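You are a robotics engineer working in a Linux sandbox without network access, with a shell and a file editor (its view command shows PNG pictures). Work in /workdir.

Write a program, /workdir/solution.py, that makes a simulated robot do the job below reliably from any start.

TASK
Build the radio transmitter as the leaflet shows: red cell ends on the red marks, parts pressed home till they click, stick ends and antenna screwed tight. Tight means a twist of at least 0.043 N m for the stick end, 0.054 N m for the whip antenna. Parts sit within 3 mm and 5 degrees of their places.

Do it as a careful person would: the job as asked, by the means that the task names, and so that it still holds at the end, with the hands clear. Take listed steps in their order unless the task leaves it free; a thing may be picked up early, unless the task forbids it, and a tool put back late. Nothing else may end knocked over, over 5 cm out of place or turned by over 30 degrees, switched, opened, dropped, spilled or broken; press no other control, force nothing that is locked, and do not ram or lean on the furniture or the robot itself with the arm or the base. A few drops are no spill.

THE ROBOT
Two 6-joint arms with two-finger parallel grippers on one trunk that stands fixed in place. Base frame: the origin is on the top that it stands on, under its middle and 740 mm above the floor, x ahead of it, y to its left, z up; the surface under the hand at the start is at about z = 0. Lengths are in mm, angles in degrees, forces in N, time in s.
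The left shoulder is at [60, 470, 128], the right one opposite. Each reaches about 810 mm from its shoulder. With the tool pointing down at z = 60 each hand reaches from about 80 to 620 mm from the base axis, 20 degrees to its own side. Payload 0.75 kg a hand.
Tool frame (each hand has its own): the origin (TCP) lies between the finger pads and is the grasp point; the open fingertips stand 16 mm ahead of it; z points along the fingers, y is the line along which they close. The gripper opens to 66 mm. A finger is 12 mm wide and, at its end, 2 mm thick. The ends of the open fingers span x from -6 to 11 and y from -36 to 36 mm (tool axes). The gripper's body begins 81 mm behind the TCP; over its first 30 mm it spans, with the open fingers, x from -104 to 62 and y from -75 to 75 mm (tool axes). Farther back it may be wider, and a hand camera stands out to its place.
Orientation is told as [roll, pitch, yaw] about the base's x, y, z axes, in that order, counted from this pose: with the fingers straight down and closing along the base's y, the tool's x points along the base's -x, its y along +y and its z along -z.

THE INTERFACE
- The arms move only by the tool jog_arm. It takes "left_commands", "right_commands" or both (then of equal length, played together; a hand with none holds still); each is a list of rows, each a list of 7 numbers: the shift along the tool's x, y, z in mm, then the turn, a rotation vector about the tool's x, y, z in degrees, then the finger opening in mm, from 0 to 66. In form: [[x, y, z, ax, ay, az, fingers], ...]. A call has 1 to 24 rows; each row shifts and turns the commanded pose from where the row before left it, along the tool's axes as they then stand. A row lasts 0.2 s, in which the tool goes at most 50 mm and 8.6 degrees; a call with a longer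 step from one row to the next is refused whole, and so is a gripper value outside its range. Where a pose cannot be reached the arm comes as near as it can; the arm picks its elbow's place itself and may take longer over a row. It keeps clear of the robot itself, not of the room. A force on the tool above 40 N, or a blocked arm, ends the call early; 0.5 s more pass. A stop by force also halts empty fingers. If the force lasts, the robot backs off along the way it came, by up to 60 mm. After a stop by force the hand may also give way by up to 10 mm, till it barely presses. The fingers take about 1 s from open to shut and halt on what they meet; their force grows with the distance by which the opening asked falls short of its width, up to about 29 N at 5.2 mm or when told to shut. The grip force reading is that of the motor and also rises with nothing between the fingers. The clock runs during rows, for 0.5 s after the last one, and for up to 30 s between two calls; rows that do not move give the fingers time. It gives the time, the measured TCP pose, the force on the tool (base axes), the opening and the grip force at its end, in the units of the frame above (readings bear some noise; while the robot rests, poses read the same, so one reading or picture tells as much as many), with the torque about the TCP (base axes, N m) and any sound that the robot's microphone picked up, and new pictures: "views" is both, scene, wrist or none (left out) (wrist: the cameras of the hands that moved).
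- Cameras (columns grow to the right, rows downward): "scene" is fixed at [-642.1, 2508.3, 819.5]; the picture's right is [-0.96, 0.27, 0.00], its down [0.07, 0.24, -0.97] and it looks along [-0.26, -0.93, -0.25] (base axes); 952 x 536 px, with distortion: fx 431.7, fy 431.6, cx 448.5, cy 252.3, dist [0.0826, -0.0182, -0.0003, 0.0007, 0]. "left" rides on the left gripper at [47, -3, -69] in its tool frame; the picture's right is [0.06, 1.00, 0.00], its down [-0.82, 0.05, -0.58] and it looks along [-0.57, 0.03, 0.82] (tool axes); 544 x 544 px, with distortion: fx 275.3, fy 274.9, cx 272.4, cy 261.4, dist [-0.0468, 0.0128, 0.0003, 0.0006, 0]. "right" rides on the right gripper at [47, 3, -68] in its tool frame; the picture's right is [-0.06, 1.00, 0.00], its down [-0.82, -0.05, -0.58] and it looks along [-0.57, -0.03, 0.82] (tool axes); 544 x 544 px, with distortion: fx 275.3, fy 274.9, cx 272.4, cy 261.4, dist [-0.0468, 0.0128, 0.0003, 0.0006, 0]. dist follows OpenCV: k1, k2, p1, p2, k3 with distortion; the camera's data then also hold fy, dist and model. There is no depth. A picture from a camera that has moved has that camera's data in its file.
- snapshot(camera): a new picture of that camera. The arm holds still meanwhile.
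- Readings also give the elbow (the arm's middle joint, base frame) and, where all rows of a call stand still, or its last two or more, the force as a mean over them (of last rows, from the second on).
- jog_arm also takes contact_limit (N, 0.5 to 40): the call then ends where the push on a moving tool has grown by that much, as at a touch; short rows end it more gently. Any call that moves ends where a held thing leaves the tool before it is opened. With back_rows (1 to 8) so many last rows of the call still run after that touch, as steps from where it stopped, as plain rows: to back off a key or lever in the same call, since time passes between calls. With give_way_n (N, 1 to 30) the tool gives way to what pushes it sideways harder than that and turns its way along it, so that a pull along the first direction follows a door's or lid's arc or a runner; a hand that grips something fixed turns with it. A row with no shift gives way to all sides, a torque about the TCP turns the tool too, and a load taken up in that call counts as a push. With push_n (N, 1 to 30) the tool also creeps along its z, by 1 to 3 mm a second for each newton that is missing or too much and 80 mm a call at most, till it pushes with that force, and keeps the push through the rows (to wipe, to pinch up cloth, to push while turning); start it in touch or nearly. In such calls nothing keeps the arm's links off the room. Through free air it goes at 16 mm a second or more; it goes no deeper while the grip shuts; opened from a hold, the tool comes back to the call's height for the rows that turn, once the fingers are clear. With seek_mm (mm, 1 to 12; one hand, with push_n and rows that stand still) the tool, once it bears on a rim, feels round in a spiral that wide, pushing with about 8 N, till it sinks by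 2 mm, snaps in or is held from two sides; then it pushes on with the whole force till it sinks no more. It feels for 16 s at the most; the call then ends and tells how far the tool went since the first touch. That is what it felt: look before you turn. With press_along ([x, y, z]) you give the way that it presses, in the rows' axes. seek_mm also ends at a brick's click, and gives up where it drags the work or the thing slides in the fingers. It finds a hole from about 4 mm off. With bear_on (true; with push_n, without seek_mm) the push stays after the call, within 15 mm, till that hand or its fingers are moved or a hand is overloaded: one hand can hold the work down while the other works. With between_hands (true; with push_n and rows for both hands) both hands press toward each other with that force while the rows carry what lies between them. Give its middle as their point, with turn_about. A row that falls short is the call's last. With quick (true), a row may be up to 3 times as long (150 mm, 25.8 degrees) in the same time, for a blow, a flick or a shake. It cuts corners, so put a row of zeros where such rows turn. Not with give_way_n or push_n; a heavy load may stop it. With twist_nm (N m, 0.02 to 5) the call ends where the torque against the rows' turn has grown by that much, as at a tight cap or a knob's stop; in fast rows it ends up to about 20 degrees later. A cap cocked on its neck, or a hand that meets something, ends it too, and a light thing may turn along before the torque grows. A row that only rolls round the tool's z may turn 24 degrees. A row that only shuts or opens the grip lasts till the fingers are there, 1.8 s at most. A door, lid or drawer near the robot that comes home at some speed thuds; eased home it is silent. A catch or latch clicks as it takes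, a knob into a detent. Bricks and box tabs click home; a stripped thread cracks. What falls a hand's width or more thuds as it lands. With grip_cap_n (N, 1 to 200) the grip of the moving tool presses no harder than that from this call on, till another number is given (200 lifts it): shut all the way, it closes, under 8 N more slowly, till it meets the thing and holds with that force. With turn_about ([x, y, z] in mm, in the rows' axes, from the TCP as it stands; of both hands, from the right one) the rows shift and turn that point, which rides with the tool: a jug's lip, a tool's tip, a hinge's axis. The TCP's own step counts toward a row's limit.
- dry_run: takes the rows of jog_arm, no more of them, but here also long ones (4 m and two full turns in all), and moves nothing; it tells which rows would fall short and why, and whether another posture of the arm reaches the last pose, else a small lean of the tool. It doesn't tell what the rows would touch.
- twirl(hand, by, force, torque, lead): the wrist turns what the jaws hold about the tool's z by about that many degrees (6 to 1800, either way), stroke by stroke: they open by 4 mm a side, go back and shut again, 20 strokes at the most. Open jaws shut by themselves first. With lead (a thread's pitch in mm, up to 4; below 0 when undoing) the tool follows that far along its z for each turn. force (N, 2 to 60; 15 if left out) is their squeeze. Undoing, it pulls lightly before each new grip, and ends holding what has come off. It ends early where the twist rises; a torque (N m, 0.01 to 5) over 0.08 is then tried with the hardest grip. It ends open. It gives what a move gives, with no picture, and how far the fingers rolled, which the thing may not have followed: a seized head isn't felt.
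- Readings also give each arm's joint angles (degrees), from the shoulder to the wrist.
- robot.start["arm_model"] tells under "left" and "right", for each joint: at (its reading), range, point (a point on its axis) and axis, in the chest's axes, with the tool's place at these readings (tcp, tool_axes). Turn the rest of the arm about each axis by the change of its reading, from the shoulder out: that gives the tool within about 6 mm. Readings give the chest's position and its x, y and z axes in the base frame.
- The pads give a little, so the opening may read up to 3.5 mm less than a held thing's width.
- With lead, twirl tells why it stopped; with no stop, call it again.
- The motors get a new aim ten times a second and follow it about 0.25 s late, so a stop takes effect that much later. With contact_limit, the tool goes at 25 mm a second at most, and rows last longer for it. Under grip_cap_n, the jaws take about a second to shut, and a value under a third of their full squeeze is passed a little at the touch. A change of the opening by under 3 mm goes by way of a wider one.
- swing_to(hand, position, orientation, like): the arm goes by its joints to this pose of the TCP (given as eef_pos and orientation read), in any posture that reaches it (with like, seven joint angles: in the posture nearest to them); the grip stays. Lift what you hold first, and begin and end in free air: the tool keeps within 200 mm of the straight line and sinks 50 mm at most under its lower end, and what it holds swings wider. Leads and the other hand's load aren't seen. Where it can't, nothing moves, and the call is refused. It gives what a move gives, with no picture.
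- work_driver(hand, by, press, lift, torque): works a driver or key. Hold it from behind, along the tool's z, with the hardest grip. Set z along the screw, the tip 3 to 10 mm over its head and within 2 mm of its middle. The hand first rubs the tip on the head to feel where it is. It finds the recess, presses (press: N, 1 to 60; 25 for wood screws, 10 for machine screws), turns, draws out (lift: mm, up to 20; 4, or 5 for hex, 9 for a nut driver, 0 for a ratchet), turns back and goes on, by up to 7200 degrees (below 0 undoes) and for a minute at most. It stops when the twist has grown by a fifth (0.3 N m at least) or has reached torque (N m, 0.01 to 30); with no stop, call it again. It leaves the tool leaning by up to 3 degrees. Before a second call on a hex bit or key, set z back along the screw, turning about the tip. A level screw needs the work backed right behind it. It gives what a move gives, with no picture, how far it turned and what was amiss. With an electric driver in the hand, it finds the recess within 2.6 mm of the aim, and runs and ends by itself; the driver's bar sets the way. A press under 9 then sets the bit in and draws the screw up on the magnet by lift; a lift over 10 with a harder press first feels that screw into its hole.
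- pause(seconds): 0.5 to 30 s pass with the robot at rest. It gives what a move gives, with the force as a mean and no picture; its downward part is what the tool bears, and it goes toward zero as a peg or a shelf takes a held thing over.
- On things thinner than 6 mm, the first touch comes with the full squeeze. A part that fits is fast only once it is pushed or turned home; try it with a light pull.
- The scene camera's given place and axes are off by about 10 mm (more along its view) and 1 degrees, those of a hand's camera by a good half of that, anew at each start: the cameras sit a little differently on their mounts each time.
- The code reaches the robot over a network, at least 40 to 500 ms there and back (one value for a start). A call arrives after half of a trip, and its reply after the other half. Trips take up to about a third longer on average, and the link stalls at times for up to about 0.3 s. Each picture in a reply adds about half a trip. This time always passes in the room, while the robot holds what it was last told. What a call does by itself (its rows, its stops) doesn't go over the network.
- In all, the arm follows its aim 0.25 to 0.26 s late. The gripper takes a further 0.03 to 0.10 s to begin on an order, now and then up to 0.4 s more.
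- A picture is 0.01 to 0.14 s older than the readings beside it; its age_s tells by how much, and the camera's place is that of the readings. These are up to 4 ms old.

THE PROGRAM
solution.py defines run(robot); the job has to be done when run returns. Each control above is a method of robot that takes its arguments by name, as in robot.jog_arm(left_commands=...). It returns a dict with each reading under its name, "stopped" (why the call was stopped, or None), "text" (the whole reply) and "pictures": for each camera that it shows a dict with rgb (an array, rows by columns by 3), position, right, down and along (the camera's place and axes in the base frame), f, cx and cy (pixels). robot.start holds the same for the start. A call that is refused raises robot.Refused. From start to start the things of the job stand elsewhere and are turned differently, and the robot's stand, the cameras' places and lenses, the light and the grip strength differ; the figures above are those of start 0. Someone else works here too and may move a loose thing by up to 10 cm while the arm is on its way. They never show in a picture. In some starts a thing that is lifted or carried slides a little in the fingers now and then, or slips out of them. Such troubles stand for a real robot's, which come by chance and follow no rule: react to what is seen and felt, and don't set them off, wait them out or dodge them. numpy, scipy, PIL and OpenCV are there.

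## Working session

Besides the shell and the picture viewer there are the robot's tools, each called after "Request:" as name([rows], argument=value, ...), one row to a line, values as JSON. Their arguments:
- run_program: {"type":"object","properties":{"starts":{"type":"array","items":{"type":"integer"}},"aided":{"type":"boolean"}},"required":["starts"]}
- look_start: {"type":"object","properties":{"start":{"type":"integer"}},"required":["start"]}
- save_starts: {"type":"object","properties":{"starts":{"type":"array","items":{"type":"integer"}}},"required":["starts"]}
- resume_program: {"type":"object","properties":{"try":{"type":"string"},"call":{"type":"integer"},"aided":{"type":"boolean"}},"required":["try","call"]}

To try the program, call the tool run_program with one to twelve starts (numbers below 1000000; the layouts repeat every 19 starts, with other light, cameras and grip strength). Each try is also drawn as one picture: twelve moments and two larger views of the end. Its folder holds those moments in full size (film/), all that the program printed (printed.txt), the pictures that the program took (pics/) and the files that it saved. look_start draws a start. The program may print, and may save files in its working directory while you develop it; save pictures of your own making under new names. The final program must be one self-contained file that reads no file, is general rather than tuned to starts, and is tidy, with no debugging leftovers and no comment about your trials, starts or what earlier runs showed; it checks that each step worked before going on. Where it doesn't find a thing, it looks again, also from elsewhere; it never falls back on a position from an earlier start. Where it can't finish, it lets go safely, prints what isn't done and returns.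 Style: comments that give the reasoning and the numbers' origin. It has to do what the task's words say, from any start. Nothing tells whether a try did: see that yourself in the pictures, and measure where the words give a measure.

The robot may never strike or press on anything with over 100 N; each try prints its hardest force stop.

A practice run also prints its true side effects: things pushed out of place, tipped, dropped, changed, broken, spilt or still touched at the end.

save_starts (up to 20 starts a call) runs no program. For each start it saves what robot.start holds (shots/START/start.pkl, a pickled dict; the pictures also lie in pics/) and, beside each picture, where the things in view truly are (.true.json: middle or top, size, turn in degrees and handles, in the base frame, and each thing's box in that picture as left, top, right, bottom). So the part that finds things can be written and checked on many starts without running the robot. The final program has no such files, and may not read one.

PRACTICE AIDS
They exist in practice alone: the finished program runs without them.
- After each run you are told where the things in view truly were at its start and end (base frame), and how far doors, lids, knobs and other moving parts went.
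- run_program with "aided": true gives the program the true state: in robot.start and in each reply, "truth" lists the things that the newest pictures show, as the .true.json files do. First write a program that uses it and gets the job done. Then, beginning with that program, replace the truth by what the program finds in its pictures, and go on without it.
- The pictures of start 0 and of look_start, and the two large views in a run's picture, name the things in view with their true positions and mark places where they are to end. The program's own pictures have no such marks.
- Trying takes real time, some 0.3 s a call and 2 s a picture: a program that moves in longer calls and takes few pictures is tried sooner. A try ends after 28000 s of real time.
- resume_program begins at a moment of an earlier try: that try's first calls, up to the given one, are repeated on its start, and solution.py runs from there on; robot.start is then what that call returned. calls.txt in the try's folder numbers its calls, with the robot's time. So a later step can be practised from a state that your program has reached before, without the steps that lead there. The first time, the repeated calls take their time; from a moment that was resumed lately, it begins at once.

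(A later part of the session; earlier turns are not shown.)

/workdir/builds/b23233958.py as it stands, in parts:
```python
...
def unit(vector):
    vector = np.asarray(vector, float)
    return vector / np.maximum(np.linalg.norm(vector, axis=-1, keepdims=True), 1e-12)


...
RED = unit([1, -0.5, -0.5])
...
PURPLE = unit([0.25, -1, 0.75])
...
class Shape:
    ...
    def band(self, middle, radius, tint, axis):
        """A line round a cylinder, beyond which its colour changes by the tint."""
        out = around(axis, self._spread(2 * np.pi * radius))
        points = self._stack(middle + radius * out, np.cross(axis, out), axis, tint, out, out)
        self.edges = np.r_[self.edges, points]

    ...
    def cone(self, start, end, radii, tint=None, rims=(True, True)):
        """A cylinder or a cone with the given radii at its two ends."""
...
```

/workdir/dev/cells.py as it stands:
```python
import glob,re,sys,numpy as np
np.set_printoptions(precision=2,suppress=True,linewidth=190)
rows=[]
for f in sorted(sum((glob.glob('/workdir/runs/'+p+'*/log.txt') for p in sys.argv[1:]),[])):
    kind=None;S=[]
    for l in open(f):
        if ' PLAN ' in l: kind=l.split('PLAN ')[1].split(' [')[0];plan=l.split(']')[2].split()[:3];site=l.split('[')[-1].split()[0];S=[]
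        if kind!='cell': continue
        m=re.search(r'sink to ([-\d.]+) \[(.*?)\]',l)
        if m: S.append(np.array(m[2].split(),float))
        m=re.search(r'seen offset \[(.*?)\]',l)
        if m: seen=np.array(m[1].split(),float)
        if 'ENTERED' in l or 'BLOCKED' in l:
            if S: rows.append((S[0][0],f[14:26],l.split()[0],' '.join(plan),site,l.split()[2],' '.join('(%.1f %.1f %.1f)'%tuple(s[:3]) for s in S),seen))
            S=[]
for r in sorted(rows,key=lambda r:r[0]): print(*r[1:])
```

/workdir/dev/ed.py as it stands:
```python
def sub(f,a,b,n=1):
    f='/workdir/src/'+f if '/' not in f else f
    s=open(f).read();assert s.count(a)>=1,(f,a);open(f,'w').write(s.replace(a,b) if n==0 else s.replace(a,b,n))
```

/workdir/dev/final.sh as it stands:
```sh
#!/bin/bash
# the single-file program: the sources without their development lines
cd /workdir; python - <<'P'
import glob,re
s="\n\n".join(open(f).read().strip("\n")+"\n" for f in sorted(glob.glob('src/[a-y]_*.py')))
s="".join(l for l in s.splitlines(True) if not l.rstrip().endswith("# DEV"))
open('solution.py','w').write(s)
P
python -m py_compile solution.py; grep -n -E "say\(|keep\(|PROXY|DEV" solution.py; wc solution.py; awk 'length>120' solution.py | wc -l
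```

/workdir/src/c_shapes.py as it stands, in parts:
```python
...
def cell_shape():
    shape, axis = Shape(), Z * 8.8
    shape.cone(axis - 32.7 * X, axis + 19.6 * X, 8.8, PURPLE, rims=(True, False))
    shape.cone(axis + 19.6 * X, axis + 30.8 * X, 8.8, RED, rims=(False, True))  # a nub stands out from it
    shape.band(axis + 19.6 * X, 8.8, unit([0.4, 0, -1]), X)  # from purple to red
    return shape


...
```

```bash
cd /workdir && cp -r src dev/src_v7 && python dev/cells.py 029 026 025 | cut -c1-220; ls runs | sed 's/_start.*//' | sort | uniq -c | tail -12
```

```text
029_start106 [190 right 180 -10 40. BLOCKED (-2.9 0.5 33.6) (-2.8 0.7 33.5) [-2.64  0.89 33.97  0.09  0.49  0.25]
029_start110 [271 right 180 -20 -40. BLOCKED (-2.5 0.8 33.9) (-2.8 -0.5 32.7) [-2.7  -0.27 32.76 -0.37  0.65 -0.47]
029_start109 [196 right 180 0 40. BLOCKED (-1.9 0.9 34.0) (-2.4 0.9 33.6) [-2.36  0.88 33.58  0.44  0.78 -0.15]
029_start110 [193 right 180 -20 -40. BLOCKED (-1.7 0.9 31.7) (-1.7 0.1 29.2) (-0.5 0.4 25.6) (-0.5 0.1 25.5) [-8.89 -0.11 21.43 -0.38 17.55  0.3 ]
026_start63/ [156 right 180 0 40. BLOCKED (-1.3 0.4 33.8) (-1.1 0.4 30.9) (-0.8 0.4 28.2) (-0.6 0.2 26.3) [-0.95  0.11 27.19  0.1  10.79  0.32]
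026_start72/ [195 right 180 -20 -40. BLOCKED (-1.1 -1.1 33.2) (-0.5 -0.8 28.9) (-0.4 -0.8 28.9) [-2.09 -1.03 29.21 -0.41  9.5  -0.28]
026_start66/ [147 right 180 0 40. ENTERED (-0.8 0.5 33.1) (0.5 0.4 29.1) (0.0 0.1 26.6) (0.1 0.1 25.9) [-0.17 -0.27 25.43  0.33  0.23 -0.04]
029_start106 [239 left 0 0 -40. ENTERED (-0.8 -1.4 31.3) (-0.3 2.2 29.2) (-0.1 -0.1 23.8) (-0.1 -0.0 23.6) [ 0.05  0.03 23.52  0.54 -0.08  0.12]
029_start109 [202 right 180 0 40. BLOCKED (-0.8 1.1 30.6) (-0.8 0.9 29.2) [-2.84  1.27 29.08  0.48  8.87  0.3 ]
026_start58/ [152 right 180 0 40. ENTERED (-0.6 -1.0 31.1) (-0.4 -0.2 26.3) (-0.5 -0.1 23.7) (-0.7 -0.1 23.5) [-0.04 -0.16 23.6   0.14  0.5   0.08]
026_start61/ [169 right 0 20 -40. ENTERED (-0.6 -0.2 31.5) (-0.3 -0.2 26.3) (-0.1 -0.1 23.0) (-0.2 -0.1 23.0) [ 0.04 -0.01 23.34 -0.08  0.35  0.04]
029_start109 [260 left 180 0 -40. ENTERED (-0.6 -0.1 31.7) (-0.1 0.4 26.5) (-0.1 0.1 24.9) [-0.08  0.24 24.6   0.26 -0.3  -0.28]
026_start59/ [203 right 0 0 40. ENTERED (-0.5 0.0 30.2) (-0.5 -0.1 28.1) (-0.5 -0.2 25.8) (-0.3 0.1 24.8) [-0.31 -0.11 24.41  0.18  0.36 -0.16]
026_start62/ [187 left 0 0 -40. ENTERED (-0.3 0.4 30.2) (-0.2 0.2 26.6) (0.0 -0.1 24.1) (-0.2 -0.1 23.1) [ 0.21 -0.08 22.93  0.05 -0.01 -0.06]
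026_start67/ [162 right 180 0 40. BLOCKED (-0.3 0.7 33.5) (0.2 0.8 30.7) (0.3 0.9 30.2) [-0.37  0.85 27.48  0.18  5.98 -0.06]
026_start70/ [227 right 0 0 -40. BLOCKED (-0.3 0.4 32.8) (-0.1 0.1 30.6) (-0.1 0.3 28.9) [-0.2   0.16 28.31  0.21  0.21  0.02]
026_start58/ [185 left 0 0 -40. ENTERED (-0.3 -1.3 30.6) (-0.2 0.1 27.0) (0.2 0.2 23.6) (0.2 0.3 23.4) [ 0.34  0.36 23.88  0.18 -0.25 -0.05]
026_start59/ [178 left 180 0 -40. ENTERED (-0.2 -0.0 29.7) (0.0 0.6 25.9) (0.3 0.6 23.9) [ 0.08  0.32 23.95  0.   -0.07 -0.18]
029_start107 [185 left 180 0 -40. ENTERED (-0.2 0.1 30.6) (0.3 0.2 26.2) (0.1 0.3 24.3) [ 0.15  0.16 23.34  0.2  -0.15 -0.14]
029_start112 [156 right 180 0 40. ENTERED (-0.2 0.7 31.7) (-0.1 0.1 27.0) (-0.0 -0.0 25.2) [-0.17 -0.16 25.1   0.15  0.23 -0.05]
026_start61/ [150 right 180 0 40. ENTERED (-0.1 0.1 32.1) (-0.0 0.7 29.2) (-0.0 0.1 26.5) (-0.1 0.3 25.2) [ 0.37  0.08 25.08  0.01  0.07  0.01]
026_start60/ [168 right 180 0 40. ENTERED (-0.1 0.3 33.2) (0.7 -0.5 28.8) (0.4 -0.2 26.6) (-0.1 -0.1 26.1) [ 0.55 -0.16 26.19  0.03  0.08  0.3 ]
029_start108 [150 right 180 0 40. ENTERED (-0.1 0.4 30.7) (0.2 0.0 26.9) (0.1 -0.0 26.0) [ 0.09  0.07 25.69  0.14  0.28 -0.25]
026_start67/ [191 left 180 0 -40. ENTERED (-0.1 0.0 31.3) (0.2 0.4 27.0) (0.6 0.4 25.1) [-0.08  0.2  25.    0.11 -0.05 -0.4 ]
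029_start103 [162 right 180 0 40. ENTERED (-0.0 0.6 32.7) (0.2 0.3 29.2) (-0.1 0.3 27.4) [ 0.3   0.3  26.88  0.2   0.02  0.02]
026_start63/ [186 left 0 20 -40. ENTERED (0.1 0.3 32.6) (0.2 0.4 29.1) (0.3 -0.0 25.8) (0.3 -0.0 24.5) [ 0.13 -0.01 24.35  0.09 -0.18 -0.12]
026_start66/ [170 right 180 0 -40. ENTERED (0.1 -0.9 31.6) (-0.2 1.1 28.5) (-0.2 0.4 26.0) (-0.0 0.3 24.5) [ 0.16 -0.06 24.1   0.07  0.23  0.22]
029_start107 [204 right 180 -10 40. ENTERED (0.1 0.7 31.9) (0.5 0.3 27.8) (0.2 0.2 26.6) [ 0.42  0.06 26.54  0.04 -0.16 -0.02]
026_start62/ [148 right 180 0 40. BLOCKED (0.1 0.4 33.2) (0.4 0.3 32.0) [ 0.15  0.34 29.65  0.08  1.6   0.2 ]
029_start104 [151 right 180 0 40. ENTERED (0.1 -0.7 30.7) (-0.0 0.1 27.1) (-0.1 0.4 26.0) [-0.29  0.13 25.57 -0.15  0.08  0.15]
029_start111 [181 right 180 0 -40. ENTERED (0.2 -0.0 30.4) (0.2 -0.0 26.6) (0.2 0.3 25.5) [ 0.37  0.34 25.06  0.25 -0.15 -0.02]
029_start108 [169 right 0 0 -40. ENTERED (0.2 0.7 30.4) (-0.1 0.2 27.3) (-0.4 0.1 25.3) (-0.5 -0.1 23.7) [-0.2  -0.12 23.69 -0.01  0.14  0.02]
029_start105 [208 left 180 0 -40. ENTERED (0.2 -0.3 33.0) (-0.3 -0.1 28.8) (-0.1 0.1 26.4) (-0.1 0.0 25.0) [-0.15  0.16 24.66  0.12 -0.09 -0.01]
026_start75/ [172 left 180 0 -40. ENTERED (0.3 2.1 31.1) (0.1 2.4 28.5) (0.3 1.3 26.2) (0.2 0.7 23.9) (0.2 0.8 23.6) [ 0.41  0.44 23.35  0.49  0.17  0.22]
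029_start111 [162 left 0 0 40. ENTERED (0.3 -0.2 31.6) (0.2 -0.5 27.3) (0.1 -0.7 24.9) (0.2 -0.6 23.8) [ 0.16 -0.64 23.69 -0.45 -0.03  0.02]
029_start114 [182 left 180 10 -40. ENTERED (0.3 0.3 31.6) (0.3 0.1 27.2) (0.6 0.2 25.6) [ 0.79  0.39 25.88  0.22 -0.57 -0.02]
029_start113 [152 left 180 0 -40. ENTERED (0.4 -1.6 29.1) (0.2 0.3 26.0) (-0.1 0.4 23.4) (-0.2 0.5 23.0) [ 0.07  0.3  22.95  0.29  0.12  0.22]
029_start110 [231 right 180 -20 -40. BLOCKED (0.4 -0.2 26.5) (0.3 -0.5 25.8) [-6.17 -0.24 22.87  0.03 16.06  0.43]
029_start113 [171 right 180 0 40. ENTERED (0.4 0.8 30.0) (0.8 -0.0 26.6) (0.6 -0.4 25.8) [ 0.71 -0.43 25.5  -0.15 -0.15 -0.02]
029_start106 [230 left 0 0 -40. BLOCKED (0.4 1.5 32.9) (0.5 0.1 29.7) (0.3 0.3 28.5) [ 0.09  0.22 27.91  0.21 -0.13 -0.04]
026_start76/ [170 right 180 0 40. ENTERED (0.4 -0.5 29.7) (-0.2 -0.1 27.3) (-0.8 -0.1 25.6) [ 0.37  0.09 25.06  0.41  0.44  0.3 ]
029_start110 [184 right 180 -20 -40. BLOCKED (0.4 0.3 30.6) (0.7 -0.0 27.9) (-0.0 -3.1 27.7) [ 0.42 -2.38 27.64 -0.63  0.15  0.18]
026_start76/ [191 left 180 10 -40. ENTERED (0.5 -1.3 30.4) (0.5 0.4 28.1) (0.6 0.5 27.1) [ 0.86  0.32 26.93  0.18 -0.53  0.06]
026_start75/ [192 right 180 0 40. ENTERED (0.5 0.5 30.4) (1.0 -0.1 26.3) (0.6 -0.5 25.9) [ 0.75 -0.78 25.66 -0.12 -0.1   0.36]
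029_start110 [160 right 180 0 40. ENTERED (0.5 -1.1 32.4) (0.2 0.1 28.4) (0.7 -0.2 25.9) (0.7 -0.6 25.6) [ 0.7  -0.38 25.7  -0.09 -0.13  0.02]
026_start63/ [149 right 180 0 40. BLOCKED (0.5 0.4 31.0) (0.6 -0.0 26.8) (0.6 -0.1 25.6) [ 0.05  0.14 25.9   0.17  2.57  0.28]
026_start62/ [155 right 180 0 40. ENTERED (0.6 0.5 28.7) (0.1 0.3 26.4) (0.1 0.4 26.0) [ 0.5   0.03 25.47  0.01  0.   -0.13]
026_start67/ [155 right 180 0 40. BLOCKED (0.6 -0.7 28.9) (-1.0 -0.1 27.6) [ 0.28  0.01 27.54  0.01  0.19  0.23]
029_start110 [290 right 180 -20 -40. ENTERED (0.7 3.3 28.8) (1.1 0.5 26.8) [ 0.8   0.45 26.82  0.19  0.13 -0.1 ]
026_start70/ [236 right 0 0 -40. ENTERED (0.7 -0.7 30.1) (0.3 -0.6 26.3) (0.1 -0.2 23.6) (-0.2 -0.1 23.5) [ 0.07 -0.03 23.44  0.01  0.36 -0.  ]
029_start105 [182 right 180 0 40. ENTERED (0.7 1.7 30.6) (0.8 1.1 27.5) (0.8 0.3 26.4) [ 0.45  0.36 26.26  0.03  0.07 -0.07]
026_start70/ [158 right 180 0 40. ENTERED (0.8 0.5 31.6) (0.8 0.5 27.6) (0.2 0.6 26.2) [ 0.36  0.24 25.95  0.07  0.02  0.45]
029_start104 [174 right 180 0 -40. ENTERED (0.8 -0.3 32.3) (0.9 -0.0 27.1) (0.6 0.2 26.1) [ 0.49  0.18 26.03 -0.11 -0.35 -0.14]
029_start109 [191 right 180 0 40. BLOCKED (0.8 -0.3 27.7) (-0.9 0.8 28.1) [ 0.53  0.75 27.98  0.28  0.31  0.64]
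029_start114 [161 right 180 0 40. ENTERED (0.8 -1.1 32.1) (-0.1 -0.5 28.9) (-0.5 0.1 26.7) (-0.6 -0.3 24.2) (-0.7 -0.4 24.0) [ 0.31 -0.14 23.67 -0.14  0.44  0.39]
026_start63/ [163 right 180 0 40. ENTERED (0.8 -0.3 31.0) (0.4 -0.1 28.4) (0.7 -0.3 26.3) (0.6 -0.3 26.0) [ 0.43 -0.15 25.89  0.02 -0.12 -0.06]
029_start109 [242 right 180 0 40. ENTERED (0.9 -0.4 28.3) (1.0 0.0 26.2) (-1.0 0.9 25.4) [ 0.4   0.26 25.29  0.25  0.47  0.56]
029_start112 [174 right 180 0 -40. ENTERED (1.0 -0.6 29.6) (0.3 0.1 26.8) (0.0 0.3 25.7) [ 0.44  0.14 25.66 -0.03 -0.22 -0.04]
026_start67/ [169 right 180 0 40. ENTERED (1.1 -0.9 29.1) (0.5 -0.3 26.3) (0.5 -0.2 25.9) [ 0.49 -0.1  25.54  0.02 -0.18  0.03]
026_start60/ [186 right 180 -10 -40. ENTERED (1.1 -0.6 28.3) (-0.3 0.6 26.6) [ 0.51  0.32 26.59  0.29  0.24  0.38]
029_start103 [183 right 180 -20 -40. ENTERED (1.1 -0.1 29.5) (0.2 0.5 26.7) (-0.1 0.7 25.8) [ 0.45  0.44 25.46 -0.12 -0.05  0.12]
029_start110 [285 right 180 -20 -40. BLOCKED (1.2 -1.1 30.8) (0.3 -1.2 28.9) [ 0.51 -1.22 29.19 -0.18  0.33  0.11]
026_start72/ [174 right 180 0 40. ENTERED (1.2 -0.4 28.7) (1.0 -0.4 24.6) (1.1 -0.4 22.8) [ 0.7  -0.34 22.64 -0.2   0.02 -0.27]
026_start72/ [203 right 180 -20 -40. ENTERED (1.3 1.9 30.0) (1.2 -0.5 22.5) (1.2 -0.5 20.6) [ 0.42  0.   20.44 -0.22 -0.09 -0.07]
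029_start110 [278 right 180 -20 -40. BLOCKED (1.7 1.1 30.6) (0.5 -1.8 30.2) [ 0.47 -1.74 29.74 -0.44  0.45  0.16]
029_start106 [197 right 180 -10 40. ENTERED (3.4 0.0 24.6) (2.0 -0.2 22.1) (0.2 -0.4 21.8) [ 0.46 -0.43 21.66 -0.2   0.07 -0.27]
     10 018
      9 019
      1 020
      1 021
     10 022
      1 023
     12 024
      1 025
     12 026
      2 027
      1 028
     12 029
```

```bash
cd /workdir/dev && python - <<'P'
from ed import sub
sub('c_shapes.py',"""    shape.cone(axis - 32.7 * X, axis + 19.6 * X, 8.8, PURPLE, rims=(True, False))
    shape.cone(axis + 19.6 * X, axis + 30.8 * X, 8.8, RED, rims=(False, True))  # a nub stands out from it
    shape.band(axis + 19.6 * X, 8.8, unit([0.4, 0, -1]), X)  # from purple to red""","""    shape.cone(axis - 32.5 * X, axis + 19.8 * X, 8.8, PURPLE, rims=(True, False))
    shape.cone(axis + 19.8 * X, axis + 31 * X, 8.8, RED, rims=(False, True))  # a nub stands out from it
    shape.band(axis + 19.8 * X, 8.8, unit([0.4, 0, -1]), X)  # from purple to red""")
P
cd /workdir && bash dev/final.sh && cp solution.py dev/final_030.py
```

```text
  2027  13166 100893 solution.py
0
```

```bash
cd /workdir && cat src/b_vision.py src/d_chain.py | head -460
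```

```text
# ---------------------------------------------------------------- pictures
# A tint says how the logarithm of the colour changes on crossing an edge into a thing.  Ratios
# of colours hardly depend on the light or on a camera's colour cast.

ANY = np.zeros(3)
LIGHT = unit([1, 1, 1])
DARK = -LIGHT
# Hues sum to zero, so that a mere change from light to dark does not count for them.
RED = unit([1, -0.5, -0.5])
GREEN = unit([-0.7, 1, -0.3])
YELLOW = unit([0.6, 0.4, -1])
BLUE = unit([-1, 0, 1])
PURPLE = unit([0.25, -1, 0.75])
BLACK_LEVEL = 20  # added before taking logarithms, so that grain in the dark counts for little


def agreement(change, tint):
    """How strongly a change of log colour speaks for an edge of this tint."""
    return np.where(tint.any(-1), (change * tint).sum(-1), 0.6 * np.linalg.norm(change, axis=-1))


class Picture:
    """One picture of a hand camera.  Its poses are those of things in the camera's frame."""

    def __init__(self, shot):
        self.colours = cv2.GaussianBlur(shot["rgb"].astype(np.float32), (0, 0), 0.7)  # against grain
        self.focal = np.array([shot["f"], shot["fy"]])
        self.centre = np.array([shot["cx"], shot["cy"]])
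        self.distortion = np.array(shot["dist"], float)
        axes = np.array([shot["right"], shot["down"], shot["along"]]).T
        self.read_pose = frame(Rotation.from_matrix(axes).as_matrix(), shot["position"])
        self.free = np.ones(self.colours.shape[:2], np.uint8)  # not covered by the fingers
        self.camera = None  # the camera's calibrated pose in the base frame

    def project(self, points):
        """Pixels of points in the camera's frame, by OpenCV's lens model."""
        flat = np.clip(points[..., :2] / np.maximum(points[..., 2:], 1.0), -2, 2)
        k1, k2, p1, p2, k3 = self.distortion
        x, y = flat[..., :1], flat[..., 1:]
        r2 = x * x + y * y
        skew = np.concatenate([2 * p1 * x * y + p2 * (r2 + 2 * x * x),
                               2 * p2 * x * y + p1 * (r2 + 2 * y * y)], -1)
        return (flat * (1 + r2 * (k1 + r2 * (k2 + r2 * k3))) + skew) * self.focal + self.centre

    def sample(self, pixels, image=None):
        """Colours at a two-dimensional array of pixels."""
        pixels = pixels.astype(np.float32)
        return cv2.remap(self.colours if image is None else image, pixels[..., 0], pixels[..., 1],
                         cv2.INTER_LINEAR, borderMode=cv2.BORDER_REPLICATE)

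    def shows(self, pixels):
        """Which pixels lie inside the picture and are not covered by the fingers."""
        size = np.array(self.free.shape[::-1])
        inside = ((pixels > 3) & (pixels < size - 4)).all(-1)
        index = np.clip(pixels, 0, size - 1).astype(int)
        return inside & (self.free[index[..., 1], index[..., 0]] > 0)

    def edges(self, pixels, normals, tints, reach):
        """Along each normal, the offset and strength of the likeliest edge within reach.

        The colour is sampled every half pixel on three parallel lines and compared 1 px ahead and
        behind.  A parabola through the peak of that change places the edge between the samples.
        """
        along = np.arange(-reach - 1.5, reach + 1.6, 0.5)
        line = pixels[:, None] + along[:, None] * normals[:, None]
        across = normals[:, None, ::-1] * (-1.2, 1.2)
        profile = (self.sample(line) + self.sample(line + across) + self.sample(line - across)) / 3
        ahead, behind, along = profile[:, 4:], profile[:, :-4], along[2:-2]
        size = np.linalg.norm(ahead - behind, axis=2)
        strength = agreement(np.log((ahead + BLACK_LEVEL) / (behind + BLACK_LEVEL)), tints[:, None])
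        peak = (size[:, 1:-1] >= size[:, :-2]) & (size[:, 1:-1] > size[:, 2:])
        nearness = np.exp(-0.5 * (along[1:-1] / (0.8 * reach)) ** 2)
        merit = peak * np.clip(strength[:, 1:-1], 0, 0.5) * nearness
        row, best = np.arange(len(pixels)), merit.argmax(1) + 1
        before, top, after = (size[row, best + k] for k in (-1, 0, 1))
        between = 0.25 * (before - after) / np.minimum(before - 2 * top + after, -1e-6)
        found = merit[row, best - 1] > 0
        return along[best] + found * between, found * strength[row, best]


# ---------------------------------------------------------------- shapes

class Shape:
    """A thing as the edges to look for and the convex solids that hide edges behind them.

    An edge point is six vectors: place, tangent, the side that the tint is told for, the tint,
    and the normals of the two faces that meet there (equal for a mark on one face).
    """

    PLANES = 12  # every solid is kept as this many half-spaces

    def __init__(self, spacing=1.0):
        self.spacing = spacing
        self.edges = np.zeros((0, 6, 3))
        self.rounds = []  # cones and cylinders, whose outline depends on the eye
        self.solids = np.zeros((0, self.PLANES, 4))
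        self.repeats = []  # shifts that lay a pattern on it onto itself

    @staticmethod
    def _stack(*vectors):
        return np.stack(np.broadcast_arrays(*(np.asarray(v, float) for v in vectors)), 1)

    def _spread(self, length):
        count = max(int(length / self.spacing + 0.25), 2)
        return ((np.arange(count) + 1) / (count + 1))[:, None]

    def line(self, start, end, side, tint, faces=(Z, Z)):
        run = np.subtract(end, start)
        points = start + self._spread(np.linalg.norm(run)) * run
        self.edges = np.r_[self.edges, self._stack(points, unit(run), side, tint, *faces)]

    def patch(self, x, y, z, half_x, half_y, tint):
        """A level rectangle that differs from its surroundings by the tint."""
        for out, half_out, run in ((X, half_x, Y * half_y), (Y, half_y, X * half_x)):
            for sign in (-1, 1):
                middle = np.array([x, y, z]) + sign * half_out * out
                self.line(middle - run, middle + run, -sign * out, tint)

    def ring(self, middle, radius, tint, axis=Z, rim=False):
        """A disc that differs from its surroundings, or the rim at the end of a cylinder."""
        out = around(axis, self._spread(2 * np.pi * radius))
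        side, second_face = (-out - axis, out) if rim else (-out, axis)
        points = self._stack(middle + radius * out, np.cross(axis, out), side, tint, axis, second_face)
        self.edges = np.r_[self.edges, points]

    def band(self, middle, radius, tint, axis):
        """A line round a cylinder, beyond which its colour changes by the tint."""
        out = around(axis, self._spread(2 * np.pi * radius))
        points = self._stack(middle + radius * out, np.cross(axis, out), axis, tint, out, out)
        self.edges = np.r_[self.edges, points]

    def solid(self, normals, points):
        planes = np.c_[normals, (np.asarray(normals) * points).sum(1)]
        self.solids = np.r_[self.solids, [np.resize(planes, (self.PLANES, 4))]]

    def box(self, xs, ys, zs, tint=None):
        """A block; without a tint it only hides things."""
        low, high = np.sort([xs, ys, zs], axis=1).T
        self.solid(np.r_[np.eye(3), -np.eye(3)], [high] * 3 + [low] * 3)
        if tint is None:
            return
        middle, half = (low + high) / 2, (high - low) / 2
        for run, first, second in ((X, Y, Z), (Y, Z, X), (Z, X, Y)):
            for a, b in product((first, -first), (second, -second)):
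                centre = middle + (a + b) * half
                self.line(centre - run * half, centre + run * half, -a - b, tint, (a, b))

    def cone(self, start, end, radii, tint=None, rims=(True, True)):
        """A cylinder or a cone with the given radii at its two ends."""
        start, end = np.array(start, float), np.array(end, float)
        radii = np.broadcast_to(radii, 2)
        axis = unit(end - start)
        out = around(axis, np.linspace(0, 1, self.PLANES - 2, endpoint=False)[:, None])
        slope = (radii[0] - radii[1]) / np.linalg.norm(end - start)
        # At under cos(18 degrees) of the radius, the ten-sided prism does not hide the outline.
        self.solid(np.r_[out + 0.93 * slope * axis, [axis, -axis]],
                   np.r_[start + 0.93 * radii[0] * out, [end, start]])
        if tint is None:
            return
        self.rounds.append((start, end, radii, tint))
        for middle, radius, way, wanted in zip((start, end), radii, (-axis, axis), rims):
            if wanted:
                self.ring(middle, radius, tint, way, rim=True)

    def add(self, other, pose, edges=True):
        """Take in another shape at a pose; without its edges it only hides things."""
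        rotation = pose[:3, :3]
        normals = other.solids[..., :3] @ rotation.T
        self.solids = np.r_[self.solids, np.dstack([normals, other.solids[..., 3] + normals @ pose[:3, 3]])]
        if edges:
            moved = other.edges[::max(round(self.spacing / other.spacing), 1)] @ rotation.T
            moved[:, 0] += pose[:3, 3]
            moved[:, 3] = moved[:, 3] @ rotation
            self.edges = np.r_[self.edges, moved]
            self.rounds += [(apply(pose, a), apply(pose, b), r, t) for a, b, r, t in other.rounds]
        return self

    def _flanks(self, eye):
        """The two lines along which each cone is seen edge on."""
        for start, end, radii, tint in self.rounds:
            axis, length = unit(end - start), np.linalg.norm(end - start)
            height = (eye - start) @ axis
            aside = eye - start - height * axis
            cosine = (radii[0] + (radii[1] - radii[0]) * height / length) / max(np.linalg.norm(aside), 1e-6)
            if abs(cosine) < 0.95:
                for sine in np.sqrt(1 - cosine ** 2) * np.array([-1, 1]):
                    out = cosine * unit(aside) + sine * np.cross(axis, unit(aside))
                    foot, run = start + radii[0] * out, end - start + (radii[1] - radii[0]) * out
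                    facing = unit(eye - foot)
                    yield self._stack(foot + self._spread(length) * run, unit(run), -out, tint, facing, facing)

    def hides(self, eye, points):
        """Which of the points lie behind one of the solids; a ray that only grazes one gets through."""
        rays = points - eye
        rate = rays @ self.solids[..., :3].reshape(-1, 3).T
        rate = rate.reshape(len(points), len(self.solids), self.PLANES) + 1e-9
        crossing = (self.solids[..., 3] - self.solids[..., :3] @ eye) / rate
        enter = np.where(rate < 0, crossing, 0).max(2, initial=0)
        leave = np.where(rate > 0, crossing, 1).min(2, initial=1)
        return ((leave - enter) * np.linalg.norm(rays, axis=1)[:, None] > 0.6).any(1)

    def outline(self, picture, pose, clipped=True):
        """The edge points in view: places, pixels, normals in the picture, tints and weights."""
        eye = inverse(pose)[:3, 3]
        edges = np.concatenate([self.edges, *self._flanks(eye)])
        facing = (edges[:, 4:] * unit(eye - edges[:, :1])).sum(2) > 0.08  # seen at 5 degrees or more
        seen = apply(pose, edges[:, 0])
        pixels = picture.project(seen)
        keep = facing.any(1) & (seen[:, 2] > 20) & (picture.shows(pixels) if clipped else True)
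        keep[keep] = ~self.hides(eye, edges[keep, 0])
        points, tangents, sides, tints, first, second = edges[keep].transpose(1, 0, 2)
        pixels = pixels[keep]
        # Between two faces that are both in view there is only a change of shade.
        crease = facing[keep].all(1) & ((first * second).sum(1) < 0.9)
        run = (picture.project(apply(pose, points + 0.1 * tangents)) - pixels) / 0.1
        normals = unit(run[:, ::-1] * (-1, 1))
        inward = picture.project(apply(pose, points + 0.1 * sides)) - pixels
        normals *= np.where((normals * inward).sum(1) < 0, -1, 1)[:, None]
        # Points closer than 4 px share their errors, so they share one vote.
        weights = np.minimum(np.linalg.norm(run, axis=1) * self.spacing / 4, 1)
        return points, pixels, normals, tints * ~crease[:, None], weights * np.where(crease, 0.4, 1)


# ---------------------------------------------------------------- fitting shapes to pictures

@dataclass
class Fit:
    """A shape's pose in the camera's frame, and how well a picture bears it out.

    A right fit has a support of 0.7 to 1 on the open table.  In the hand's shadow and against
    things of its own colour it may have only half of that, so close work asks for less.
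    """
    pose: np.ndarray
    support: float = 0.0  # the share of the expected edges that were found within 1 px
    votes: float = 0.0  # how much edge that is, in stretches of 4 px
    information: np.ndarray = field(default_factory=lambda: np.zeros((6, 6)))  # about the pose


EDGE_NOISE = 0.5  # px; several times the scatter of one edge point, as neighbours err alike


def edge_equations(picture, shape, pose, reach):
    """Edge points with the pixels where they were found, and how these move with the pose."""
    points, pixels, normals, tints, weights = shape.outline(picture, pose)
    if len(points) < 6:
        return None
    offsets, strength = picture.edges(pixels, normals, tints, reach)
    slope = np.stack([((picture.project(apply(pose, points + 0.05 * axis)) - pixels) * normals).sum(1) / 0.05
                      for axis in (X, Y, Z)], 1)
    jacobian = np.c_[slope, np.radians(np.cross(points, slope))]
    clear = ramp(strength, 0, 0.25)  # a change of colour by a quarter is a plain edge
    return points, pixels + offsets[:, None] * normals, normals, jacobian, weights, clear


def fit_edges(picture, shape, pose, prior, expected=None, reaches=(6, 4, 2.5, 2)):
    """The pose at which the shape's edges lie best on the picture's.

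    The prior is an information matrix, in the shape's axes, about the expected pose.  Edges are
    sought within ever fewer pixels, and those that stay far off lose their say (Geman-McClure).
    """
    expected = pose if expected is None else expected
    for reach in reaches:
        equations = edge_equations(picture, shape, pose, reach)
        if equations is None:
            return Fit(pose)
        points, found, normals, jacobian, weights, clear = equations
        for _ in range(3):
            misses = ((found - picture.project(apply(pose, points))) * normals).sum(1)
            trust = weights * clear / (1 + (3.5 * misses / reach) ** 2) ** 2 / EDGE_NOISE ** 2
            information = jacobian.T @ (jacobian * trust[:, None])
            pull = jacobian.T @ (trust * misses) + prior @ gap(pose, expected)
            pose = pose @ step(np.linalg.solve(information + prior, pull))
    votes = (weights * (np.abs(misses) < 1) * (clear > 0.35)).sum()
    return Fit(pose, votes / weights.sum(), votes, information)


def fit_part(picture, shape, pose, prior, reaches=(4, 2.5, 2)):
    """Like fit_edges; but a pattern also fits a period off, so those poses are tried as well."""
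    fit = fit_edges(picture, shape, pose, prior, reaches=reaches)
    starts = [fit.pose @ frame(place=shift) for shift in shape.repeats]
    others = [fit_edges(picture, shape, start, prior, reaches=(2.5, 2)) for start in starts]
    return max([fit, *others], key=lambda one: one.support)


def grid(*runs):
    """All sums of steps along some directions; a run is (direction, half span, step)."""
    lines = [np.arange(-(span // pitch), span // pitch + 1)[:, None] * pitch * np.asarray(way)
             for way, span, pitch in runs]
    return np.array([sum(steps) for steps in product(*lines)])


def search_edges(picture, shape, poses, shifts, blur, count=3):
    """The few best of some trial poses, each tried with all shifts (in the camera's axes)."""
    logs = cv2.GaussianBlur(np.log(picture.colours + BLACK_LEVEL), (0, 0), 0.5 * blur)
    ranked = []
    for pose in poses:
        points, pixels, normals, tints, weights = shape.outline(picture, pose, clipped=False)
        near = np.flatnonzero((np.abs(pixels - picture.centre) < 1.2 * picture.centre).all(1))
        if len(near) < 6:
            continue
        some = near[::len(near) // 120 + 1]  # so many points are enough for a ranking
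        moved, inward = picture.project(apply(pose, points[some]) + shifts[:, None]), blur * normals[some]
        change = picture.sample(moved + inward, logs) - picture.sample(moved - inward, logs)
        merit = np.clip(agreement(change, tints[some]), -0.3, 0.6) * picture.shows(moved) @ weights[some]
        ranked.append((merit.max() * len(near) / len(some), shifted(pose, shifts[merit.argmax()])))
    return [pose for _, pose in sorted(ranked, key=lambda entry: -entry[0])[:count]]


def spread(shifts, turns, axes=np.eye(4)):
    """The information matrix of errors with these standard deviations along and about axes."""
    both = np.kron(np.eye(2), axes[:3, :3])
    deviations = np.r_[np.broadcast_to(shifts, 3), np.broadcast_to(turns, 3)]
    return both @ np.diag(deviations ** -2.0) @ both.T


# ---------------------------------------------------------------- kinematics

JOINTS = [0, 1, 3, 4, 5, 6]  # of the seven angles read; the third is a placeholder
# How far the true arm may differ from its readings: six joint offsets, shift and tilt of the
# shoulder, sag of each joint under the arm's weight, shift and turn of the camera on its mount.
# The spreads add up to the some mm and 2 to 6 degrees that the robot's description warns of.
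OFFSETS, SHOULDER, SAG, MOUNT = slice(0, 6), slice(6, 12), slice(12, 18), slice(18, 24)
ERROR_SPREAD = np.array([1, 0.8, 0.8, 2.5, 2.5, 3, 1.5, 1.5, 1.5, 0.5, 0.5, 0.01,
                         0.01, 0.3, 0.3, 0.3, 0.3, 0.01, 5, 5, 12, 0.6, 0.6, 0.6])


class Chain:
    """One arm's kinematics: as the motors tell them, and as they truly are."""

    def __init__(self, start, side):
        model, chest = start["arm_model"][side], np.array(start["chest position"])
        self.home = np.array(model["at"])[JOINTS]
        self.ranges = np.array(model["range"])[JOINTS]
        self.points = np.array(model["point"])[JOINTS] + chest
        self.axes = unit(np.array(model["axis"])[JOINTS])
        tool_axes = Rotation.from_matrix(np.array(model["tool_axes"]).T).as_matrix()
        self.tool_at_home = frame(tool_axes, np.array(model["tcp"]) + chest)
        self.shoulder = self.points[1]
        self.given_mount = inverse(read_pose(start, side)) @ Picture(start["pictures"][side]).read_pose
        self.errors = np.zeros(len(ERROR_SPREAD))

    def links(self, joints):
        """The tool's pose and each joint's point and axis, by the motors."""
        moved, points, axes = np.eye(4), [], []
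        for point, axis, angle in zip(self.points, self.axes, joints - self.home):
            points.append(apply(moved, point))
            axes.append(moved[:3, :3] @ axis)
            rotation = turn(axis * angle)
            moved = moved @ frame(rotation, point - rotation @ point)
        return moved @ self.tool_at_home, np.array(points), np.array(axes)

    def told(self, joints):
        """The tool's pose as the robot reads it and takes it in commands."""
        return self.links(joints)[0]

    def levers(self, joints):
        """The weight's pull on each joint, about 1 with the link held out level."""
        tool, points, axes = self.links(joints)
        hand = apply(tool, (30, 0, -90))
        return (np.cross(hand - points, -Z) * axes).sum(1) / (600, 600, 300, 100, 100, 100)

    def bent(self, joints):
        """The angles at which the links truly stand."""
        return joints + self.errors[OFFSETS] + self.errors[SAG] * self.levers(joints)

    def true(self, joints):
        """The tool's pose in the room."""
        stand = frame(place=self.shoulder) @ step(self.errors[SHOULDER]) @ frame(place=-self.shoulder)
        return stand @ self.told(self.bent(joints))

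    def mount(self):
        """The camera's pose in the tool's frame."""
        return self.given_mount @ step(self.errors[MOUNT])

    def camera_slopes(self, joints):
        """How the camera moves, in its own axes, with each of the errors."""
        tool, points, axes = self.links(self.bent(joints))
        camera = tool @ self.mount()
        place = camera[:3, 3]
        by_joint = np.c_[np.radians(np.cross(axes, place - points)), axes]
        by_stand = np.r_[np.eye(3, 6), np.c_[np.radians(np.cross(np.eye(3), place - self.shoulder)), np.eye(3)]]
        moves = np.r_[by_joint, by_stand, by_joint * self.levers(joints)[:, None]]
        return np.r_[moves @ np.kron(np.eye(2), camera[:3, :3]), np.eye(6)].T

    def solve(self, target, joints, forward):
        """Joint angles near the given ones that bring the tool to the target, or None; by damped Newton steps."""
        for _ in range(25):
            tool, (_, points, axes) = forward(joints), self.links(joints)
            miss = np.r_[target[:3, 3] - tool[:3, 3], turn_vector(target[:3, :3] @ tool[:3, :3].T)]
            if np.abs(miss).max() < 0.01:
                return joints
            slopes = np.c_[np.radians(np.cross(axes, tool[:3, 3] - points)), axes].T
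            change = np.linalg.solve(slopes.T @ slopes + 1e-3 * np.eye(6), slopes.T @ miss)
            joints = joints + change * min(1, 30 / np.abs(change).max())
        return None


def read_pose(reply, side):
    rotation = Rotation.from_euler("xyz", reply[side + "_orientation"], degrees=True).as_matrix()
    return frame(rotation @ FINGERS_DOWN, reply[side + "_eef_pos"])


def carry(pose):
    """The matrix that takes a small step in a pose's axes to the same step in its parent's."""
    rotation = pose[:3, :3]
    lever = np.radians(np.cross(pose[:3, 3], rotation.T).T)
    return np.block([[rotation, lever], [np.zeros((3, 3)), rotation]])


def loosened(information, shifts, turns):
    """Information about a pose after further errors of these sizes are added."""
    slack = np.linalg.inv(spread(shifts, turns))
    return information @ np.linalg.inv(np.eye(6) + slack @ information)


def calibrate(sights, fingers, case):
    """Fit the arms' errors and the case's pose to all sights of the case and of the fingers.

    A sight is (chain, joints, fit of the case); fingers holds a fit of them for each chain.
    Returns the case's pose and, for each sight, how badly it agrees.
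    """
    chains, size = list(fingers), len(ERROR_SPREAD)
    for _ in range(5):
        errors = np.concatenate([chain.errors for chain in chains] + [np.zeros(3)])
        normal = np.diag(np.r_[np.tile(ERROR_SPREAD, len(chains)), 100, 100, 100] ** -2.0)
        pull, disagreement = -normal @ errors, []
        for chain, joints, fit in [(chain, None, fingers[chain]) for chain in chains] + sights:
            slopes, own = np.zeros((6, len(errors))), chains.index(chain) * size + np.arange(size)
            if joints is None:
                expected, information = inverse(chain.mount()), loosened(fit.information, 0.15, 0.1)
                slopes[:, own[MOUNT]] = -carry(inverse(expected))
            else:
                expected = inverse(chain.true(joints) @ chain.mount()) @ case
                information = loosened(fit.information, 0.35, 0.1)  # what the arm model leaves out
                slopes[:, own] = -carry(inverse(expected)) @ chain.camera_slopes(joints)
                slopes[[0, 1, 5], [-3, -2, -1]] = 1
            miss = gap(expected, fit.pose)
            disagreement.append(np.sqrt(miss @ information @ miss / 6))
            normal += slopes.T @ information @ slopes
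            pull += slopes.T @ information @ miss
        change = np.linalg.solve(normal, pull)
        for chain, part in zip(chains, change[:-3].reshape(len(chains), size)):
            chain.errors = chain.errors + part
        case = case @ level(*change[-3:-1], yaw=change[-1])
    return case, np.array(disagreement[len(chains):])
```

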